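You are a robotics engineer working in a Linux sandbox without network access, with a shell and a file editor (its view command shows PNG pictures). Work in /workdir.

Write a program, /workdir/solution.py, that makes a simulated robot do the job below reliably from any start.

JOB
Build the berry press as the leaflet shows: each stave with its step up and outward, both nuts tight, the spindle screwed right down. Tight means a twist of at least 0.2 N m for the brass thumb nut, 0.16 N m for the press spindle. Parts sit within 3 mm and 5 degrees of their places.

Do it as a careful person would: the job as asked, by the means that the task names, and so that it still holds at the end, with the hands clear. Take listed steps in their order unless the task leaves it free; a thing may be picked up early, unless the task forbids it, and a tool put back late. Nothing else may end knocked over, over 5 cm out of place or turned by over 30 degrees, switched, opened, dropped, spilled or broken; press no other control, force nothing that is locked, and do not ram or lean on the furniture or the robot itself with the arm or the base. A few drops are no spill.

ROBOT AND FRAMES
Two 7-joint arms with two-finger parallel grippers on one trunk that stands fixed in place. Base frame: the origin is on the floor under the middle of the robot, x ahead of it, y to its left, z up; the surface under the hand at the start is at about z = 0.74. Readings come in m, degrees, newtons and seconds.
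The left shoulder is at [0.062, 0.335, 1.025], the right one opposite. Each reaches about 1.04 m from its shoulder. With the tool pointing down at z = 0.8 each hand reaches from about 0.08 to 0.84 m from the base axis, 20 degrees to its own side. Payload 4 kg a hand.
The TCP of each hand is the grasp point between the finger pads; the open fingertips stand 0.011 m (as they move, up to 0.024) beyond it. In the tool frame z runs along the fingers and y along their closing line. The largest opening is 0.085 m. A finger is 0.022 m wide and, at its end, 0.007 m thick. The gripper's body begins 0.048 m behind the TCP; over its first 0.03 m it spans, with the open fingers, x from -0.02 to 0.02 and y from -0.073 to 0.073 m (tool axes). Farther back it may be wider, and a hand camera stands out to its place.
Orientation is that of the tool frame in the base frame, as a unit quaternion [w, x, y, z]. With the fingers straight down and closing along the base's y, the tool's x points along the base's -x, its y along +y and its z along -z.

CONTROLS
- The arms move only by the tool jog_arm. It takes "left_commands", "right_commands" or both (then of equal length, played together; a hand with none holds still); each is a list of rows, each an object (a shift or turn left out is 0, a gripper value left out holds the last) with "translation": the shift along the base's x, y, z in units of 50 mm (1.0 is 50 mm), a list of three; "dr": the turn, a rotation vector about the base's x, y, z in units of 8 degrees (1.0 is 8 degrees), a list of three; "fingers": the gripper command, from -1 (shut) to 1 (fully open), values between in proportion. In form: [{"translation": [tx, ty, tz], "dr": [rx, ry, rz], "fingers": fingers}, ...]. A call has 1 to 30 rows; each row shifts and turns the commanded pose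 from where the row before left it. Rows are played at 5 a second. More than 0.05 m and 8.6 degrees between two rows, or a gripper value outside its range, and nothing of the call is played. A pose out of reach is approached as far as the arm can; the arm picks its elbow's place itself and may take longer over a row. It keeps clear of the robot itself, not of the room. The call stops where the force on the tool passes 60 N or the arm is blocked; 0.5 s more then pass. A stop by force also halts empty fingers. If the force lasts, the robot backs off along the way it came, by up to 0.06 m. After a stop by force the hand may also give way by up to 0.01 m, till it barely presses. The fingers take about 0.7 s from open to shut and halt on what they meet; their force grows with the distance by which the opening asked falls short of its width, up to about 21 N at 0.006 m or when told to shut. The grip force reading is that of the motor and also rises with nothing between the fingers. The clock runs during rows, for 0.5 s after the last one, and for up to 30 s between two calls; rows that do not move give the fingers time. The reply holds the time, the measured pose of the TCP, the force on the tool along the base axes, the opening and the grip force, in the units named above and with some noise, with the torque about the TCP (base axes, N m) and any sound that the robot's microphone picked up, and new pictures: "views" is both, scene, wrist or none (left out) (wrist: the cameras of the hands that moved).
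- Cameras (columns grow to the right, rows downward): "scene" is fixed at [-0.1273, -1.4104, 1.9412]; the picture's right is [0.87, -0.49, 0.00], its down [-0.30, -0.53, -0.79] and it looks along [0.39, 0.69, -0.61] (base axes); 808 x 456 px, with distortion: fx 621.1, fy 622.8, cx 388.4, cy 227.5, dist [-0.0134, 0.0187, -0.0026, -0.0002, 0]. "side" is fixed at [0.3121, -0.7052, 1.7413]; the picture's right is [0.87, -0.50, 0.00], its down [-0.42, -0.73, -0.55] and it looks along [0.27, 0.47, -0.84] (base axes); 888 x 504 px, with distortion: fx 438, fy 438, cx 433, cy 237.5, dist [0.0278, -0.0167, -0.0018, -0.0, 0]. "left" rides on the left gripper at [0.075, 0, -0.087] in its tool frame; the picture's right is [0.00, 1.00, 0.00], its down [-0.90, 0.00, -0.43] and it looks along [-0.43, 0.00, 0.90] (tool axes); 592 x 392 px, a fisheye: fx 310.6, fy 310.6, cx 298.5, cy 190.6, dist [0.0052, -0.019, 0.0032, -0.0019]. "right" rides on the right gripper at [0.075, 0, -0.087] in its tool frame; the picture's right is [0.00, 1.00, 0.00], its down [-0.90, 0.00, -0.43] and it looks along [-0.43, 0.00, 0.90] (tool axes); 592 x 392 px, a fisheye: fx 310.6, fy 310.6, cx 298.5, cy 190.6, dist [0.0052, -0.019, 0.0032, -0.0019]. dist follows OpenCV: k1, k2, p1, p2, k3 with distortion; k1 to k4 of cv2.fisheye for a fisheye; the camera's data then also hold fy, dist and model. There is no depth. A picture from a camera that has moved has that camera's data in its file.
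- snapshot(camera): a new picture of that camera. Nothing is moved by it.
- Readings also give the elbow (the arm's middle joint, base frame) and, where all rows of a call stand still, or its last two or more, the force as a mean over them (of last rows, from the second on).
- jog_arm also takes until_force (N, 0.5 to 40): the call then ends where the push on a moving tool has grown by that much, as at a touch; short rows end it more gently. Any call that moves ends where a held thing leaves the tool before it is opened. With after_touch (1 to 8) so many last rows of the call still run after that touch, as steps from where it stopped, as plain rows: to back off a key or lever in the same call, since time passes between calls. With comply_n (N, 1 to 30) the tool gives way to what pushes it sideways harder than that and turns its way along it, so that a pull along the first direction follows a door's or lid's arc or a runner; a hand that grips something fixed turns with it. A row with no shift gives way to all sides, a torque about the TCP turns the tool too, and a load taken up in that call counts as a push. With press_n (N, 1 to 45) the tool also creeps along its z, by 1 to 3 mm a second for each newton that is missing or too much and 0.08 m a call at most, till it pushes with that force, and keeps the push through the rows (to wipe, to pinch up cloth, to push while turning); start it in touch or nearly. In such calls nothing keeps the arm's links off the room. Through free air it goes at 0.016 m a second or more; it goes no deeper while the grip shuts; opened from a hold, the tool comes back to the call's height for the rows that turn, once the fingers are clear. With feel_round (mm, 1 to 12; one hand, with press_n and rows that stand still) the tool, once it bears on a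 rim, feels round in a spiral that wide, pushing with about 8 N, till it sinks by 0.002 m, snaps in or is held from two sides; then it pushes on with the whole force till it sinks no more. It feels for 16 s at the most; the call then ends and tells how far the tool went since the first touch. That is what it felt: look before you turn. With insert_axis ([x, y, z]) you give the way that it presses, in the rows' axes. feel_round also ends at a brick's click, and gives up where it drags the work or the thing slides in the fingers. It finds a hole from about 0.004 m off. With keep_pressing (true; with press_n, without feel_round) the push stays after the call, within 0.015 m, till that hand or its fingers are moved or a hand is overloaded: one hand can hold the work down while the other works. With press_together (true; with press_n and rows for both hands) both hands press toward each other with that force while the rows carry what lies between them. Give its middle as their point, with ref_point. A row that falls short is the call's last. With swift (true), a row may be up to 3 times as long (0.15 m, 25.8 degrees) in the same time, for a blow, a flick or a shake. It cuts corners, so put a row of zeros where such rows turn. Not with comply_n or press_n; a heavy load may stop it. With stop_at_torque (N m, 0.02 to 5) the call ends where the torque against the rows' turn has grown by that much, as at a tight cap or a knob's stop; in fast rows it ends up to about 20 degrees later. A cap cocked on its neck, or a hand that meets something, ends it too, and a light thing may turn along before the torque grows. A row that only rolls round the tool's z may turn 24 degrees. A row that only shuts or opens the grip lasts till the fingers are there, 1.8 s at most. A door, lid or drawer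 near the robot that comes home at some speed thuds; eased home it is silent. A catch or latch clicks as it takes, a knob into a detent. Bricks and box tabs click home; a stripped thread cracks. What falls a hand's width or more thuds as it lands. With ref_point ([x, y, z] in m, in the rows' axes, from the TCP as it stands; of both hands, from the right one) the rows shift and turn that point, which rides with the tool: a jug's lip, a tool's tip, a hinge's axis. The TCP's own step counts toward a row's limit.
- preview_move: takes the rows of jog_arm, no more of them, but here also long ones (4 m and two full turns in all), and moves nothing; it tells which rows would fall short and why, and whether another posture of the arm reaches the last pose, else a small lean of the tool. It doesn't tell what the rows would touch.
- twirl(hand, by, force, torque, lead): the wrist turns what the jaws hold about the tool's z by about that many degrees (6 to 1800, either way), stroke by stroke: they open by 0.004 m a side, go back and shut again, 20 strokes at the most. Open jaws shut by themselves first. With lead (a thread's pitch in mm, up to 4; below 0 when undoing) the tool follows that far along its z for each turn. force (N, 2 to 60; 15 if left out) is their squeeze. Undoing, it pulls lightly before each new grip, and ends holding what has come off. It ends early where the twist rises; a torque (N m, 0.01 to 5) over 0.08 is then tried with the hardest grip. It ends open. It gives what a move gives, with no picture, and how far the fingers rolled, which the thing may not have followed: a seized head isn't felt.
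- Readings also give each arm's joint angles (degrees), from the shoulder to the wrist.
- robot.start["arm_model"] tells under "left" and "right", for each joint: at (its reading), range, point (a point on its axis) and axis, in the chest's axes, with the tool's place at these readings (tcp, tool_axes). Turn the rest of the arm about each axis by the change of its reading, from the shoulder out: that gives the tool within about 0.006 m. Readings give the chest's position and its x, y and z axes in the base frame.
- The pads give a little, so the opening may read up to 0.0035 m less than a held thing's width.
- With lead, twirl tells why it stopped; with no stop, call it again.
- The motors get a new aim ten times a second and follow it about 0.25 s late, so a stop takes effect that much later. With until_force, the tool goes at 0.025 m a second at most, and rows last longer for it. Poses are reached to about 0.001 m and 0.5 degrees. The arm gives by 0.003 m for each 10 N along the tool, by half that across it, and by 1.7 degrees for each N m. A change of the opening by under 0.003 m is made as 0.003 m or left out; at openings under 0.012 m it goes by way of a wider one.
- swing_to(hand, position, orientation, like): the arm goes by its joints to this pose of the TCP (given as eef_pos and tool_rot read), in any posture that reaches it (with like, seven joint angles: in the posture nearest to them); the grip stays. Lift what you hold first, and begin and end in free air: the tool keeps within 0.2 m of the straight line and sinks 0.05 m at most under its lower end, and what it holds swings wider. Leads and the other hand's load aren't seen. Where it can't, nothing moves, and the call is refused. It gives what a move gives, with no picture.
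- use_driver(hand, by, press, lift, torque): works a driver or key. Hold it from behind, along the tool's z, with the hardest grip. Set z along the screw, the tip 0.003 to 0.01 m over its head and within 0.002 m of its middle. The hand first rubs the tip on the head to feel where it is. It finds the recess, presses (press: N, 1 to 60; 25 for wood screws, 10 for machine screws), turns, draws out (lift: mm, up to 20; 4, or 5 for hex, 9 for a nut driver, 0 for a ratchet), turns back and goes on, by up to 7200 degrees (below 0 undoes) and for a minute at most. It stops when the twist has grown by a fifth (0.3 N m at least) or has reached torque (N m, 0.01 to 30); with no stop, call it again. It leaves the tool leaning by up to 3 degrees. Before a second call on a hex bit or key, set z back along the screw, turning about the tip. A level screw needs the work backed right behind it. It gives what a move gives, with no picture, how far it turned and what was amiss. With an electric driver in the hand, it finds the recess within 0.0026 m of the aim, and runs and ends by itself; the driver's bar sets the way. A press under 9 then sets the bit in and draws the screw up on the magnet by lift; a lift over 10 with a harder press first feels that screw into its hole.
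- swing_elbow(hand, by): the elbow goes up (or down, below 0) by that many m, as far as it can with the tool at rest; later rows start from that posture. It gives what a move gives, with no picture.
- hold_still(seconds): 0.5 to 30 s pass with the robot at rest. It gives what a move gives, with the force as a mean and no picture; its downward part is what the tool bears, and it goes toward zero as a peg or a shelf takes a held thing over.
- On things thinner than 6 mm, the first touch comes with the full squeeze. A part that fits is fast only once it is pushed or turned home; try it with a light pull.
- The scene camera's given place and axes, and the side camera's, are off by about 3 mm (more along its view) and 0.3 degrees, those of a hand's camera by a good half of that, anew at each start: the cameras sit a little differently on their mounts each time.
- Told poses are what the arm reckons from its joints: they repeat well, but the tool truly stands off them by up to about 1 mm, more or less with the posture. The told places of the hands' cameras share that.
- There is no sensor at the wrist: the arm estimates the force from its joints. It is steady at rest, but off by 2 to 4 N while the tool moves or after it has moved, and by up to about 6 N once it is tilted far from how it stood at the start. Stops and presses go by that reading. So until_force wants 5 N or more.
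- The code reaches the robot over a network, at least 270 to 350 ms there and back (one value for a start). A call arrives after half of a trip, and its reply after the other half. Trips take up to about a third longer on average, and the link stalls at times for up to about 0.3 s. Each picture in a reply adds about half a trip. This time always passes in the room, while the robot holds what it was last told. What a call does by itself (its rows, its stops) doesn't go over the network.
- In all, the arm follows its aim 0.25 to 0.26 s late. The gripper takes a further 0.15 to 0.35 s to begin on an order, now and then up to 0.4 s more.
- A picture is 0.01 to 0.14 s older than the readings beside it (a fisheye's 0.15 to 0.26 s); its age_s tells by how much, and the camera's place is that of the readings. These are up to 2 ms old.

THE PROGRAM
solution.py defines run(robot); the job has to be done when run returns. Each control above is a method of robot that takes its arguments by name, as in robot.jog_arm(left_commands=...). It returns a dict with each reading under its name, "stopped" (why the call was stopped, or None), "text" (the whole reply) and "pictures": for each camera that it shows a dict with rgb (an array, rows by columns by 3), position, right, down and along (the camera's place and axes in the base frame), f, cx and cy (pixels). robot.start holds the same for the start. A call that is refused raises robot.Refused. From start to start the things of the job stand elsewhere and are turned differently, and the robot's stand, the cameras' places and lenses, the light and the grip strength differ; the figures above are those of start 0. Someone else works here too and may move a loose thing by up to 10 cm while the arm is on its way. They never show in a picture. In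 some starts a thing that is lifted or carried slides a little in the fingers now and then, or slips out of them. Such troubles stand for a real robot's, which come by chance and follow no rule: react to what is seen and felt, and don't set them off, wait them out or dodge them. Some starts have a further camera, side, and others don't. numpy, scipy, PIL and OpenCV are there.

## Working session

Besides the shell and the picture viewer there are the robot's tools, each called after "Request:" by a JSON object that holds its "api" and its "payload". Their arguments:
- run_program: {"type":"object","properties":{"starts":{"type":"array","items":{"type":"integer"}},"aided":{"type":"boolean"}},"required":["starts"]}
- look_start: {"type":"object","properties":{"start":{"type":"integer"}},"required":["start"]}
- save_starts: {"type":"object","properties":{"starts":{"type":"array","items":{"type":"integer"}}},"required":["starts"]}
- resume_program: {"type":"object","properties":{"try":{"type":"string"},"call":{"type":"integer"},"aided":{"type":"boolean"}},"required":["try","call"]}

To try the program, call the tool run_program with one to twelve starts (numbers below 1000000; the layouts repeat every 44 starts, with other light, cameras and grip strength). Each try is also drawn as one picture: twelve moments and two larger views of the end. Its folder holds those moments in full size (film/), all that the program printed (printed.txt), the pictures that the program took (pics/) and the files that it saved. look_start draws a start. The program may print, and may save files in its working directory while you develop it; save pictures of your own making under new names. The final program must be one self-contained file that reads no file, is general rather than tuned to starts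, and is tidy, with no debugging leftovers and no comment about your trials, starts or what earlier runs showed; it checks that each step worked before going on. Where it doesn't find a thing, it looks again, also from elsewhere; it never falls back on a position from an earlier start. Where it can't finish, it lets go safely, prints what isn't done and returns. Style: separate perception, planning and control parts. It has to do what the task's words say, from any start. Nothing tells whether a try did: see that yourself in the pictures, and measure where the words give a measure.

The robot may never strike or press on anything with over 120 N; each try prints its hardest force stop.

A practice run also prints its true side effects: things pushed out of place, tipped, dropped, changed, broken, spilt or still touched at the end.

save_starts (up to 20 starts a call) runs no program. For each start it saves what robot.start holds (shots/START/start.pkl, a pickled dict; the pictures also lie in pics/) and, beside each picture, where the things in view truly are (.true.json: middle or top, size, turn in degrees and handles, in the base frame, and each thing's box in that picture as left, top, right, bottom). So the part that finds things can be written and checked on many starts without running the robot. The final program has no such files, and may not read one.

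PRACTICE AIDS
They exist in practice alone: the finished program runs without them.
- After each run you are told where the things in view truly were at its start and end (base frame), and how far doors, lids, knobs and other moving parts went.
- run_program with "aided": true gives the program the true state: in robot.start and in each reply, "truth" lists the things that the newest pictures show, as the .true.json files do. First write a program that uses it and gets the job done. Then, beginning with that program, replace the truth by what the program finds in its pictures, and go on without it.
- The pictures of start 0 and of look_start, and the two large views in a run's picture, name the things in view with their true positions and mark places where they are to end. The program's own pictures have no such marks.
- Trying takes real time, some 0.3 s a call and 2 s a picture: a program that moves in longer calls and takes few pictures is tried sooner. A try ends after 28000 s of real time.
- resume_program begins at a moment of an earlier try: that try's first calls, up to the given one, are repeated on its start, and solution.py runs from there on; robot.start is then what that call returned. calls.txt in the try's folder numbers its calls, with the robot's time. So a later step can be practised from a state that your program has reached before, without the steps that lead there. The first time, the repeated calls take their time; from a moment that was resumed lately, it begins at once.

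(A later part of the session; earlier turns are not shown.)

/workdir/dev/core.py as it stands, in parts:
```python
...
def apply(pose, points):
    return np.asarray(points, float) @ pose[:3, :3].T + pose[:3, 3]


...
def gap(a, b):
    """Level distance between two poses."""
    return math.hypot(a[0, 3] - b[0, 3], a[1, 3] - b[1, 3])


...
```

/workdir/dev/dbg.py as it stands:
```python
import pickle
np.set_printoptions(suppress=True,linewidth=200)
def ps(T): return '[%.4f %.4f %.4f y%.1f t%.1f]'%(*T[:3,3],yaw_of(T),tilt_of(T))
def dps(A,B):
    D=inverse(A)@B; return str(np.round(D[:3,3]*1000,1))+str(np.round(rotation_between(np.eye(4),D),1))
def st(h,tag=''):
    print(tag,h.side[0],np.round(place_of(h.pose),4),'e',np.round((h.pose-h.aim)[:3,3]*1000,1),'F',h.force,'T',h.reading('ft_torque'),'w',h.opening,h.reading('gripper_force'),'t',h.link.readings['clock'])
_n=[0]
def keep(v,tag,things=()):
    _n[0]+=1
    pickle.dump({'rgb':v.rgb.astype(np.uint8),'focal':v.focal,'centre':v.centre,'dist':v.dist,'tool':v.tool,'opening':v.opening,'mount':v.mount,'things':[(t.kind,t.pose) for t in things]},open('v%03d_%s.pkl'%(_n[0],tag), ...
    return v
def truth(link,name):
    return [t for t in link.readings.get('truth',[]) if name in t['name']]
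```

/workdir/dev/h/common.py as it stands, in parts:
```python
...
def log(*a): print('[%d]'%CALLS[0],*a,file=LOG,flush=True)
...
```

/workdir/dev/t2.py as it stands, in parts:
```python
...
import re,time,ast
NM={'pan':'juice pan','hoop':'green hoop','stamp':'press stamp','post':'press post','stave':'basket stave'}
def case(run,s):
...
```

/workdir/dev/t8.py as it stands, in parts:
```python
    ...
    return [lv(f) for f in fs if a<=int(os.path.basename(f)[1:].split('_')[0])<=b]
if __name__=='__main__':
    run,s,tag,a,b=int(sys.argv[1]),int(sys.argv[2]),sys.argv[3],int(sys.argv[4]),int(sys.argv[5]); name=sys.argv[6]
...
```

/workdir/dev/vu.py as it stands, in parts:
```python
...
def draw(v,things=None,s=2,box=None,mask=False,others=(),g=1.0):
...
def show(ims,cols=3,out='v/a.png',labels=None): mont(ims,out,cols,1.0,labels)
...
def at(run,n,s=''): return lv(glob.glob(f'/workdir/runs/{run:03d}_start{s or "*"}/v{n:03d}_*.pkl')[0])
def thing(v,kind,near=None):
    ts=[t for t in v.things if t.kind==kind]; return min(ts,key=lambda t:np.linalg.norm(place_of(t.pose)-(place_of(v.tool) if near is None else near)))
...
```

```bash
cd /workdir; grep -l TRUTH runs/*/log.txt | sed 's/.*runs.//; s/_start.*//' | sort | uniq -c; grep -h TRUTH runs/059_start9/log.txt | tail -1 | cut -c1-300; sed -n 1,133p src/b_shapes.py
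```

```text
     12 056
      5 057
      4 058
     12 059
[1346] TRUTH [('press base', [0.441, 0.039, 0.836], -82.0, 0), ('juice pan', [0.424, 0.039, 0.783], -82.0, 0), ('basket stave', [0.46, 0.002, 0.819], 26.0, 0), ('basket stave', [0.479, 0.021, 0.819], 62.0, 0), ('basket stave', [0.484, 0.048, 0.819], 98.0, 0), ('basket stave', [0.472, 0.072, 0.819], 


# Each part's origin lies in the middle of its underside. The x axis points to the base's two
# close pins, along the pan's spout, to the side of a stave that has the step, and along the beam.
TABLE_Z = 0.74
BASE_TOP, PIN_HEIGHT = 0.028, 0.012
ROD_Y, THREAD_TOP, ROD_TOP = 0.1, 0.181, 0.192
PAN_RADIUS, PAN_WALL, PAN_HEIGHT, PAN_PLATE = 0.066, 0.004, 0.03, 0.022
SLOT_RADIUS, SLOT_FLOOR = 0.044, 0.004
STAVE_STEP, STAVE_LENGTH, TAB_MIDDLE = 0.075, 0.095, -0.0025
HOOP_RADIUS, HOOP_WALL, HOOP_HEIGHT = 0.0505, 0.004, 0.016
STAMP_HEIGHT = 0.097
POST_HEIGHT = 0.124
BEAM_HEIGHT = 0.022
NUT_HEIGHT, NUT_COLLAR = 0.015, 0.005
BLOCK_HEIGHT = 0.036
SHAFT_LENGTH, BAR_Z, BAR_LENGTH, SPINDLE_LENGTH = 0.06, 0.0695, 0.055, 0.079

PINS = [(0.0706, -0.0135), (0.0706, 0.0135), (-0.051, -0.051), (-0.051, 0.051)]
PAN_HOLES = np.vstack([ring(r, PAN_PLATE, n, 90) for r, n in ((0.0084, 6), (0.0175, 12), (0.0266, 18))])
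PAN_SLOTS = [frame(yaw=36 * k) @ frame((SLOT_RADIUS, 0, SLOT_FLOOR)) for k in range(10)]
RACK_SLOTS = [frame((x, y, 0.005)) for x in (0.026, -0.026) for y in (-0.084, -0.042, 0, 0.042, 0.084)]
ALONG_X = turned((0, 90, 0))
ALONG_Y = turned((-90, 0, 0))

SHAPES = {
    "base": [Box((-0.08, 0.08), (-0.125, 0.125), (0.004, BASE_TOP - 0.0035), "wood")]
    + [Tube(0.004, (BASE_TOP, ROD_TOP - 0.001), "steel", pose=frame((0, y, 0))) for y in (-ROD_Y, ROD_Y)]
    + [Tube(0.004, (BASE_TOP, BASE_TOP + PIN_HEIGHT), pose=frame((x, y, 0))) for x, y in PINS]
    + [Box((-0.0765, 0.0765), (-0.1215, 0.1215), (0.02, BASE_TOP))],
    "pan": [Tube(PAN_RADIUS, (0, PAN_HEIGHT), "enamel", bore=PAN_RADIUS - PAN_WALL),
            Tube(0.053, (0, PAN_PLATE)), Tube(PAN_RADIUS - PAN_WALL, (0, 0.003)),
            Tube(0.0055, (PAN_RADIUS, 0.098), "white", pose=frame((0, 0, 0.012)) @ ALONG_X)],
    "stave": [Box((-0.006, 0.006), (-0.01, 0.01), (0, STAVE_STEP), "pale"),
              Box((-0.006, 0.001), (-0.01, 0.01), (STAVE_STEP, STAVE_LENGTH - 0.003), "pale"),
              Box((-0.006, -0.002), (-0.01, 0.01), (STAVE_LENGTH - 0.003, STAVE_LENGTH), "pale")],
    "hoop": [Tube(HOOP_RADIUS, (0, HOOP_HEIGHT), "green", bore=HOOP_RADIUS - HOOP_WALL)],
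    "stamp": [Tube(0.036, (0, 0.012), "wood"), Tube(0.014, (0.012, STAMP_HEIGHT), "wood")],
    "post": [Tube(0.015, (0, POST_HEIGHT), "wood", bore=0.005)],
    "beam": [Box((-0.12, 0.12), (-0.017, 0.017), (0, BEAM_HEIGHT), "green")],
    "nut": [Tube(0.013, (NUT_COLLAR, NUT_HEIGHT), "brass"), Tube(0.008, (0, NUT_COLLAR), "collar")],
    "spindle": [Tube(0.006, (0, SHAFT_LENGTH), "steel"), Tube(0.0095, (SHAFT_LENGTH, SPINDLE_LENGTH), "steel"),
                Tube(0.0068, (-BAR_LENGTH / 2, BAR_LENGTH / 2), "black", pose=frame((0, 0, BAR_Z)) @ ALONG_Y)],
    "rack": [Box((-0.047, 0.047), (-0.106, 0.106), (0, 0.022), "dark")],
    "block": [Box((-0.0315, 0.0315), (-0.0315, 0.0315), (0, BLOCK_HEIGHT), "dark")],
    "leaflet": [Box((0, 0.3), (-0.21, 0.21), (-0.003, 0), "white", pose=turned((0, -60.5, 0))),
                Box((0.15, 0.152), (-0.21, 0.21), (0, 0.26)), Box((0, 0.18), (-0.21, 0.21), (0, 0.002))],
}


def middle_of(thing):
    points = thing.at(np.eye(4)).surface()
    return apply(thing.pose, (points.min(axis=0) + points.max(axis=0)) / 2)


def at_rest(kind, tilt, roll=0):
    """A part rolled about its z axis, tipped toward x and set on something level with its middle over the origin."""
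    thing = Thing(kind, turned((0, tilt, 0)) @ frame(yaw=roll))
    return shifted(thing.pose, -np.array([*middle_of(thing)[:2], thing.surface()[:, 2].min()]))


# How each kind can rest on something level; the usual way comes first.
REST_POSES = {kind: [np.eye(4)] for kind in SHAPES}
REST_POSES["stave"] += [at_rest("stave", 90, roll) for roll in (0, 90, 180, 270)]
REST_POSES["post"] += [at_rest("post", 90)]
REST_POSES["stamp"] += [at_rest("stamp", 104.5), at_rest("stamp", 180)]
REST_POSES["beam"] += [at_rest("beam", 90), at_rest("beam", 90, 90), at_rest("beam", 180)]
REST_POSES["nut"] += [at_rest("nut", 45), at_rest("nut", 90), at_rest("nut", 180)]
REST_POSES["spindle"] = [frame((-0.04, 0, 0.006)) @ turned((0, 86.7, 0))]

STAVE_FACES = [Box((0.001, 0.006), (-0.01, 0.01), (STAVE_STEP, STAVE_STEP + 0.0001), "ledge"),
               Box((0.006, 0.0061), (-0.01, 0.01), (0, STAVE_STEP), "front"),
               Box((-0.0061, -0.006), (-0.01, 0.01), (0, STAVE_LENGTH), "back")]
BUSH = Tube(0.0125, (BEAM_HEIGHT, BEAM_HEIGHT + 0.0001), "brass", bore=0.006)
NUT_FACES = [Tube(0.0123, (NUT_HEIGHT - 0.0001, NUT_HEIGHT), "top", bore=0.005),
             Tube(0.0123, (NUT_COLLAR, NUT_COLLAR + 0.0001), "underside"), Tube(0.0077, (0, 0.0001), "end", bore=0.0045)]
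TELLTALES = {"stave": STAVE_FACES, "beam": [BUSH], "nut": NUT_FACES}
BEAM_HOLES = np.array([(-ROD_Y, 0, 0), (ROD_Y, 0, 0)])
RODS = [frame((0, y, 0)) for y in (ROD_Y, -ROD_Y)]
ON_BASE = frame((0, 0, BASE_TOP))
NUT_PITCH, SPINDLE_PITCH = 0.00125, 0.005
MAX_OPENING = 0.085


def with_telltales(thing):
    """A part with the marks that tell which way round it is."""
    return Thing(thing.kind, thing.pose, SHAPES[thing.kind] + TELLTALES.get(thing.kind, []))


def filled_rack(pose, marks=()):
    return joined(Thing("rack", pose), *(Thing("stave", pose @ slot, [*SHAPES["stave"], *marks]) for slot in RACK_SLOTS))


def turns_of(pose, kind):
    """The poses in which a part looks and works just as at `pose`."""
    yaws = {"pan": (0,), "stave": (0,), "beam": (0, 180)}.get(kind, range(0, 360, 30))
    return [pose @ frame(yaw=yaw) for yaw in yaws]


def fingertip(opening):
    """How far the fingertips stand beyond the TCP; they swing forward as they shut."""
    return math.sqrt(0.0575 ** 2 - (opening / 2 - 0.0057) ** 2) - 0.033


def gripper(pose, opening):
    return Thing("gripper", pose, gripper_solids(round(opening, 3)))


@functools.lru_cache(maxsize=None)
def gripper_solids(opening):
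    """The hand in its tool frame; the first nine solids are those that its camera sees."""
    def link(start, end, half_width):
        dy, dz = end[0] - start[0], end[1] - start[1]
        place = frame((0, *start)) @ turned((-math.degrees(math.atan2(dy, dz)), 0, 0))
        return Box((-half_width, half_width), (-0.006, 0.006), (-0.005, math.hypot(dy, dz) + 0.005), pose=place)

    tip, pad = fingertip(opening), opening / 2
    crank = 0.8 * (1 - opening / MAX_OPENING)
    knuckle = (0.0306 + 0.0315 * math.cos(crank) + 0.0041 * math.sin(crank),
               -0.0835 + 0.0315 * math.sin(crank) - 0.0041 * math.cos(crank))
    solids = []
    for s in (-1, 1):
        solids += [Box((-0.011, 0.011), (s * pad, s * (pad + 0.0075)), (tip - 0.04, tip)),
                   link((s * 0.0132, -0.0775), (s * (pad + 0.0075), tip - 0.0445), 0.0195),
                   link((s * (pad + 0.0075), tip - 0.0445), (s * (pad + 0.0255), tip - 0.051), 0.0135),
                   link((s * knuckle[0], knuckle[1]), (s * (pad + 0.0255), tip - 0.051), 0.0145)]
    solids += [Box((-0.02, 0.02), (-0.04, 0.04), (-0.1, -0.066)),
               Tube(0.0385, (-0.145, -0.095)),
               Box((-0.058, -0.03), (-0.018, 0.018), (-0.118, -0.08)),
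               Box((0.062, 0.098), (-0.016, 0.016), (-0.115, -0.081)),
               Box((0.03, 0.077), (-0.046, 0.046), (-0.162, -0.14)),
               Tube(0.047, (-0.35, -0.145))]
    return solids
```

```bash
cd /workdir; cat > dev/errs.py <<'E'
"""errors of the true parts against their places on the base: python3 dev/errs.py RUN [steps]"""
import sys,glob,re,ast,numpy as np
def rot(a): a=np.radians(a); return np.array([[np.cos(a),-np.sin(a)],[np.sin(a),np.cos(a)]])
def errs(T):
    b=[t for t in T if t[0]=='press base']
    if not b: return None
    b=b[0]; c=np.array(b[1][:2]); by=b[2]-90; R=rot(by); out={}
    po=[np.array(t[1][:2]) for t in T if t[0]=='press post' and abs(t[1][2]-.83)<.003]
    st=[t for t in T if t[0]=='basket stave' and abs(t[1][2]-.82)<.004]
    for t in T:
        p=np.array(t[1][:2])
        if t[0]=='juice pan' and t[1][2]>.78:
            q=p-.016*rot(t[2]-90)[:,0]; out['pan']=(R.T@(q-c)*1000,(t[2]-b[2]+180)%360-180)
        if t[0]=='green hoop' and t[1][2]>.84: out['hoop']=(R.T@(p-c)*1000,t[3])
        if t[0]=='press stamp' and t[1][2]>.83: out['stamp']=(R.T@(p-c)*1000,t[3])
    e=[]
    for t in st:
        q=R.T@(np.array(t[1][:2])-c); a=np.degrees(np.arctan2(q[1],q[0])); k=round(a/36)
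        e.append(q-.044*rot(36*k)[:,0])
    if e: e=1000*np.array(e); out['staves']=(e.mean(axis=0),np.round(np.linalg.norm(e,axis=1).max(),1))
    return out
def fmt(o): return ' '.join('%s(%.1f %.1f|%s)'%(k,*v[0],v[1]) for k,v in o.items())
if __name__=='__main__':
  for d in sorted(glob.glob('/workdir/runs/%03d_start*'%int(sys.argv[1]))):
    step=None; last={}
    for l in open(d+'/log.txt'):
        if '== step' in l: step=int(l.split()[3])
        if 'TRUTH' in l:
            o=errs(ast.literal_eval(l[l.index('TRUTH')+6:]))
            if o: last[step]=o
    want=[int(a) for a in sys.argv[2:]]
    for s in want or [max(last)]:
        if s in last: print(d[-8:],s,fmt(last[s]))
E
python3 dev/errs.py 59 2 13 15 23 24; python3 dev/errs.py 56 2 13 15 23 24
```

```text
_start14 2 pan(0.3 -0.7|0.0)
_start14 13 pan(0.3 -0.7|0.0) staves(-0.6 -1.1|1.9)
_start14 15 pan(0.3 -0.7|0.0) hoop(0.0 0.0|0) stamp(0.1 -1.0|0) staves(-0.6 -1.0|1.9)
_start14 23 pan(0.3 -0.7|0.0) hoop(0.1 -1.0|0) stamp(0.1 -1.0|0) staves(-0.6 -1.1|1.9)
_start14 24 pan(0.3 -0.7|0.0) hoop(0.1 -1.0|0) stamp(0.1 -1.0|0) staves(-0.6 -1.1|1.9)
_start17 2 pan(-0.4 1.2|0.0)
_start17 13 pan(-0.4 1.2|0.0) staves(-0.4 1.5|2.2)
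_start17 15 pan(-0.4 1.2|0.0) hoop(0.5 -0.9|0) stamp(-1.0 1.7|0) staves(-0.4 1.4|2.2)
_start17 23 pan(-0.4 1.2|0.0) hoop(0.0 0.0|0) stamp(-1.0 1.7|0) staves(-0.7 1.5|2.2)
_start17 24 pan(-0.4 1.2|0.0) hoop(0.0 0.0|0) stamp(-1.0 1.7|0) staves(-0.7 1.5|2.2)
_start18 2 pan(0.0 0.1|0.0)
_start18 13 pan(0.0 0.1|0.0) staves(-0.3 -0.1|0.9)
_start18 15 pan(0.0 0.1|0.0) hoop(-0.9 -2.1|0) stamp(0.1 -1.0|0) staves(-0.4 -0.3|1.3)
_start19 2 pan(1.0 -0.0|0.0)
_start19 13 pan(-0.0 -2.0|0.0) staves(-0.3 -1.8|3.0)
_start19 15 pan(-0.0 -2.0|0.0) hoop(-2.0 -3.0|0) stamp(-1.0 -2.0|0) staves(-0.4 -1.8|2.2)
_start19 23 pan(1.0 -2.0|0.0) hoop(1.0 -3.0|0) stamp(-0.0 -2.0|0) staves(0.8 -1.5|2.6)
_start19 24 pan(1.0 -2.0|0.0) hoop(1.0 -3.0|0) stamp(-0.0 -2.0|0) staves(0.8 -1.6|2.6)
9_start2 2 pan(-1.0 0.6|0.0)
9_start3 2 pan(-0.0 -0.0|0.0)
9_start3 13 pan(0.0 -0.7|-1.0) staves(-0.6 -0.8|2.0)
9_start3 15 pan(0.0 -0.7|-1.0) hoop(-1.0 1.0|0) stamp(-1.0 -1.0|0) staves(-0.7 -0.8|2.0)
9_start9 2 pan(0.1 -0.2|0.0)
9_start9 13 pan(0.8 -2.4|0.0) staves(0.2 -2.3|2.9)
9_start9 15 pan(0.8 -2.4|0.0) hoop(0.9 -1.1|0) stamp(0.7 -2.1|0) staves(0.2 -2.3|2.9)
9_start9 23 pan(0.8 -2.4|0.0) hoop(0.9 -1.1|0) stamp(0.7 -2.1|0) staves(0.2 -2.4|2.9)
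9_start9 24 pan(0.8 -2.4|0.0) hoop(0.9 -1.1|0) stamp(0.7 -2.1|0) staves(0.1 -2.5|2.9)
_start10 2 pan(-0.7 0.3|0.0)
_start10 13 pan(0.1 -0.8|0.0) staves(-0.6 -1.0|1.8)
_start10 15 pan(0.1 -0.8|0.0) hoop(0.0 0.0|0) stamp(-1.2 -0.8|0) staves(-0.6 -1.0|1.8)
_start10 23 pan(0.1 -0.8|0.0) hoop(1.0 -0.2|0) stamp(-0.3 -2.0|0) staves(0.4 -1.3|2.2)
_start10 24 pan(1.1 -1.0|0.0) hoop(1.0 -0.2|0) stamp(-0.3 -2.0|0) staves(0.4 -1.3|2.2)
_start11 2 pan(1.1 0.7|0.0)
_start12 2 pan(-1.0 -0.6|0.0)
_start12 13 pan(-1.0 -0.3|-1.0) staves(-0.8 -0.2|2.1)
_start15 2 pan(0.0 1.2|-1.0)
_start15 13 pan(-0.9 -0.2|0.0) staves(-0.9 0.1|1.7)
_start15 15 pan(-0.9 -0.2|0.0) hoop(-2.0 -0.2|0) stamp(0.0 0.0|0) staves(-1.0 -0.0|1.8)
_start20 2 pan(-0.0 0.6|0.0)
_start20 13 pan(-0.0 0.6|0.0) staves(0.3 0.3|1.1)
_start20 15 pan(-0.0 0.6|0.0) hoop(-0.0 1.0|0) stamp(2.0 -0.9|0) staves(0.3 0.3|1.1)
_start20 23 pan(0.0 -0.4|0.0) hoop(-0.0 1.0|0) stamp(1.0 -1.0|0) staves(-0.0 0.1|1.1)
_start20 24 pan(0.0 -0.4|0.0) hoop(-0.0 1.0|0) stamp(1.0 -1.0|0) staves(-0.0 -0.0|1.0)
_start22 2 pan(-0.9 -0.1|0.0)
_start27 2 pan(0.1 1.4|0.0)
_start30 2 pan(0.4 -1.0|0.0)
_start30 13 pan(0.1 -2.4|0.0) staves(0.3 -3.0|3.9)
_start30 15 pan(0.1 -2.4|0.0) hoop(0.0 -3.6|0) stamp(0.0 -3.6|0) staves(0.3 -3.0|3.9)
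6_start6 2 pan(0.0 -0.4|0.0)
6_start6 13 pan(0.0 -0.1|-1.0) staves(-0.5 -0.7|1.9)
6_start6 15 pan(0.0 -0.1|-1.0) hoop(-0.9 1.1|0) stamp(0.0 0.0|0) staves(-0.5 -0.6|1.5)
6_start7 2 pan(2.0 1.5|-1.0)
6_start7 13 pan(1.0 1.7|-2.0) staves(1.0 1.7|4.4)
6_start7 15 pan(1.0 1.7|-2.0) hoop(-0.1 1.0|0) stamp(0.9 1.1|0) staves(1.0 1.8|4.4)
6_start7 23 pan(1.0 1.7|-2.0) hoop(-0.1 1.0|0) stamp(0.9 1.1|0) staves(0.8 1.6|4.0)
6_start7 24 pan(1.0 1.7|-2.0) hoop(-0.1 1.0|0) stamp(0.9 1.1|0) staves(0.8 1.6|4.0)
6_start8 2 pan(0.0 -0.2|0.0)
6_start8 13 pan(0.0 -0.4|1.0) staves(-0.8 -0.8|2.5)
```

```bash
cd /workdir; ls runs/066_start47/v5[0-2]*; cat > /tmp/e1.py <<'E'
from vu import *
ims=[]
for n in (497,499,522,525,527):
    try: v=at(66,n,47)
    except IndexError: print('no',n); continue
    p=thing(v,'pan'); ims.append(draw(v,[t for t in v.things if t.kind in('stamp','pan','hoop') and gap(t.pose,p.pose)<0.12],3,(apply(p.pose,(0,0,.06)),100,85),others=()))
show(ims,3)
E
cd dev; PYTHONPATH=$PYTHONPATH:. python3 /tmp/e1.py; cd ..; sed -n 95,291p src/c_vision.py
```

```text
runs/066_start47/v502_l.pkl
runs/066_start47/v511_l.pkl
runs/066_start47/v513_l.pkl
runs/066_start47/v522_l.pkl
runs/066_start47/v525_l.pkl
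runs/066_start47/v527_l.pkl
    def shows(self, points, things=()):
        """Which of the points are in the picture and hidden by none of the things."""
        seen = self.sample(self.free, self.project(points)) > 0.99
        sight = points - self.eye
        short = 1 - 0.001 / np.linalg.norm(sight, axis=1)
        for thing in things:
            seen &= thing.entries(self.eye, sight).min(axis=0) > short
        return seen


def nudge(step):
    """A small change of pose from three shifts and a rotation vector."""
    return frame(step[:3]) @ turned(step[3:])


def visible_outline(thing, view, others):
    """Points on the thing's silhouette, about one for every two pixels of it, with their image normals pointing inward."""
    spacing = max(0.0012, 0.007 * np.linalg.norm(place_of(thing.pose) - view.eye))
    points, normals = [np.zeros((0, 3))], [np.zeros((0, 2))]
    for solid in thing.solids:
        place = thing.pose @ solid.pose
        rows = solid.outline(apply(inverse(place), view.eye), spacing) if solid.paint else []
        if not len(rows):
            continue
        point = apply(place, rows[:, 0])
        tangent, inward = rows[:, 1] @ place[:3, :3].T, rows[:, 2] @ place[:3, :3].T
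        keep = view.shows(point - 0.0002 * inward, [thing, *others])
        behind = thing.entries(view.eye, point - 0.0006 * inward - view.eye)
        for other, entry in zip(thing.solids, behind):
            if other is not solid and other.paint == solid.paint:
                keep &= ~np.isfinite(entry)
        pixel = view.project(point)
        along = view.project(point + 0.1 * spacing * tangent) - pixel
        normal = unit(np.stack([-along[:, 1], along[:, 0]], axis=1))
        normal *= np.where(np.sum(normal * (view.project(point + 1e-4 * inward) - pixel), axis=1) < 0, -1, 1)[:, None]
        counts = np.diff(np.cumsum(keep * np.minimum(2, 5 * np.linalg.norm(along, axis=1))).round(), prepend=0).astype(int)
        points.append(point.repeat(counts, axis=0))
        normals.append(normal.repeat(counts, axis=0))
    return np.vstack(points), np.vstack(normals)


def find_edges(view, pixels, normals, radius, contrast):
    """The strongest colour step along each normal: its offset in pixels and its strength."""
    offsets = np.arange(-radius - 1.5, radius + 1.75, 0.5)
    line = pixels[:, None] + offsets[None, :, None] * normals[:, None]
    along = np.stack([normals[:, 1], -normals[:, 0]], axis=1)[:, None]
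    profile = sum(view.sample(view.rgb, line + t * along) for t in (-1, 0, 1)) / 3
    change = profile[:, 4:] + profile[:, 3:-1] - profile[:, 1:-3] - profile[:, :-4]
    strength = np.linalg.norm(change, axis=2) / 2
    if contrast is not None:
        strength *= np.clip(3 * (change @ contrast) / (2 * strength + 1e-6), 0, 1)
    free = view.sample(view.free, line) > 0.99
    strength *= free[:, 4:] & free[:, :-4]
    offsets = offsets[2:-2]
    inner = strength[:, 1:-1]
    peaks = inner * ((inner >= strength[:, :-2]) & (inner > strength[:, 2:]))
    best = np.argmax(np.sqrt(peaks) * np.exp(-0.3 * (offsets[1:-1] / radius) ** 2), axis=1)
    rows = np.arange(len(pixels))
    a, b, c = strength[rows, best], strength[rows, best + 1], strength[rows, best + 2]
    fine = np.clip(0.5 * (a - c) / np.minimum(a - 2 * b + c, -1e-6), -0.5, 0.5)
    return offsets[best + 1] + 0.5 * fine, peaks[rows, best]


def spot_map(view, size, place):
    """How much each pixel looks like the middle of a dark spot of this size near the place."""
    sigma = max(0.9, 0.3 * view.focal[0] * size / np.linalg.norm(place - view.eye))
    grey = np.log(view.rgb.mean(axis=2) + 8)
    return cv2.GaussianBlur(grey, (0, 0), 2.2 * sigma) - cv2.GaussianBlur(grey, (0, 0), sigma)


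def find_spots(view, points, size, radius):
    """The pixel of a dark spot of this size near each point, and how distinct it is."""
    depth = spot_map(view, size, points.mean(axis=0))
    span = np.arange(-radius - 1, radius + 2)
    window = np.round(view.project(points))[:, None, None] + np.stack(np.meshgrid(span, span), axis=-1)
    values = view.sample(depth, window)
    rows = np.arange(len(points))
    i, j = np.unravel_index(values[:, 1:-1, 1:-1].reshape(len(points), -1).argmax(axis=1), (len(span) - 2,) * 2)
    i, j = i + 1, j + 1
    top = values[rows, i, j]
    fine, is_peak = [], np.ones(len(points), bool)
    for a, c in ((values[rows, i, j - 1], values[rows, i, j + 1]), (values[rows, i - 1, j], values[rows, i + 1, j])):
        fine.append(np.clip(0.5 * (a - c) / np.minimum(a - 2 * top + c, -1e-6), -0.5, 0.5))
        is_peak &= (top >= a) & (top >= c)
    return window[rows, i, j] + np.stack(fine, axis=1), top * is_peak


class Fit:
    """A fitted pose; support is the share of the expected marks that were found in their places."""

    def __init__(self, pose, support, count):
        self.pose, self.support, self.count = pose, support, count

    def good(self, support=0.5, count=12):
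        return self.support >= support and self.count >= count


def edge_marks(thing, view, others, radius, contrast):
    points, normals = visible_outline(thing, view, others)
    if not len(points):
        return points, normals, normals, np.zeros(0)
    pixels = view.project(points)
    offset, strength = find_edges(view, pixels, normals, radius, contrast)
    return points, pixels + offset[:, None] * normals, normals, np.clip((strength - 6) / 18, 0, 1)


def spot_marks(thing, view, others, radius, spots, size):
    points = apply(thing.pose, spots)
    points = points[view.shows(points + 0.0005 * thing.pose[:3, 2], [thing, *others])]
    if not len(points):
        return points, np.zeros((0, 2)), np.zeros((0, 2)), np.zeros(0)
    pixels, depth = find_spots(view, points, size, int(math.ceil(radius)))
    normals = np.repeat(np.eye(2), len(points), axis=0)
    return np.tile(points, (2, 1)), np.tile(pixels, (2, 1)), normals, np.tile(np.clip((depth - 0.015) / 0.03, 0, 1), 2)


def fit_pose(thing, views, freedom, marks, radii=(5, 3, 2), pivot=None):
    """Moves the thing till its marks lie where the pictures show them.

    `marks(thing, view, radius)` gives points, the pixels found for them, the directions in
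    which these count, and weights. `freedom` is how far the thing may be expected to shift
    and turn, along and about the axes of `pivot`.
    """
    pivot = thing.pose if pivot is None else pivot
    freedom, back = np.array(freedom, float), inverse(pivot)
    free, state = np.flatnonzero(freedom), np.zeros(6)
    support, count = 0.0, 0

    def motion(values):
        return pivot @ nudge(values * freedom) @ back

    for radius in radii:
        now = motion(state)
        found = [marks(thing.at(now @ thing.pose), view, radius) for view in views]
        weights = np.concatenate([f[3] for f in found])
        count = len(weights)
        if count < 4:
            break

        def misses(values):
            move = motion(values) @ inverse(now)
            return np.concatenate([np.sum((view.project(apply(move, points)) - pixels) * normals, axis=1)
                                   for view, (points, pixels, normals, _) in zip(views, found)])

        for scale in (0.6 * radius, 0.4 * radius, 0.25 * radius, 0.25 * radius):
            miss = misses(state)
            slopes = np.stack([(misses(state + 1e-3 * np.eye(6)[k]) - miss) / 1e-3 for k in free], axis=1)
            weighted = slopes * (weights / (1 + (miss / scale) ** 2) ** 2)[:, None]
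            state[free] -= np.linalg.solve(weighted.T @ slopes + np.eye(len(free)), weighted.T @ miss + state[free])
        support = float(np.mean((np.abs(misses(state)) < 1.0) & (weights > 0.2)))
    return Fit(motion(state) @ thing.pose, support / SMOOTH_SHARE.get(thing.kind, 1), count)


def fit_outline(thing, views, freedom, others=(), contrast=None, radii=(5, 3, 2), pivot=None):
    return fit_pose(thing, views, freedom, lambda t, v, r: edge_marks(t, v, others, r, contrast), radii, pivot)


def fit_holes(pan, views, freedom, others=(), radii=(3, 2), pivot=None):
    return fit_pose(pan, views, freedom, lambda t, v, r: spot_marks(t, v, others, r, PAN_HOLES, 0.003), radii, pivot)


def search_holes(pan, view):
    """The pan, shifted by up to 15 mm and turned by up to 24 degrees so that its holes fall on dark spots."""
    depth = np.clip(spot_map(view, 0.003, place_of(pan.pose)), -0.05, 0.08) * view.free
    span = np.arange(-0.015, 0.0151, 0.00075)
    shifts = np.stack(np.meshgrid(span, span, [0]), axis=-1).reshape(-1, 1, 3)
    turns = np.arange(-24, 25, 2)
    scores = np.array([view.sample(depth, view.project(apply(pan.pose, shifts + apply(frame(yaw=turn), PAN_HOLES)))).sum(axis=1)
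                       for turn in turns])
    turn, shift = np.unravel_index(scores.argmax(), scores.shape)
    return pan.at(pan.pose @ frame(shifts[shift, 0], turns[turn]))


def calibrate_mount(views, pan, others):
    """The camera's true seat on the hand, from views of the pan's holes with the hand turned."""
    seen = []
    for view in views:
        fit = fit_holes(search_holes(pan, view), [view], (0.004, 0.004, 0.002, 0, 0, 3), others)
        if fit.good(0.7, 40):
            points = apply(fit.pose, PAN_HOLES)
            shown = view.shows(points + 0.0005 * UP, [pan.at(fit.pose), *others])
            seen.append((view, PAN_HOLES[shown], find_spots(view, points[shown], 0.003, 2)[0]))
            pan = pan.at(frame((*fit.pose[:2, 3], pan.pose[2, 3]), yaw_of(fit.pose)))
    if len(seen) < 3:
        raise Trouble("the pan's holes were not seen well enough")
    spread = np.array([0.002, 0.002, 0.003, 0.2, 0.2, 0.2])

    def pan_pose(x):
        return pan.pose @ frame((x[6] * 0.001, x[7] * 0.001, 0), x[8])

    def misses(x):
        mount = nudge(x[:6] * spread)
        return np.concatenate([(view.project(apply(pan_pose(x), holes), view.tool @ CAMERA @ mount) - pixels).ravel()
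                               for view, holes, pixels in seen] + [0.7 * x[:6]])

    best = least_squares(misses, least_squares(misses, np.zeros(9)).x, loss="soft_l1", f_scale=0.5).x
    return nudge(best[:6] * spread), pan_pose(best)
```

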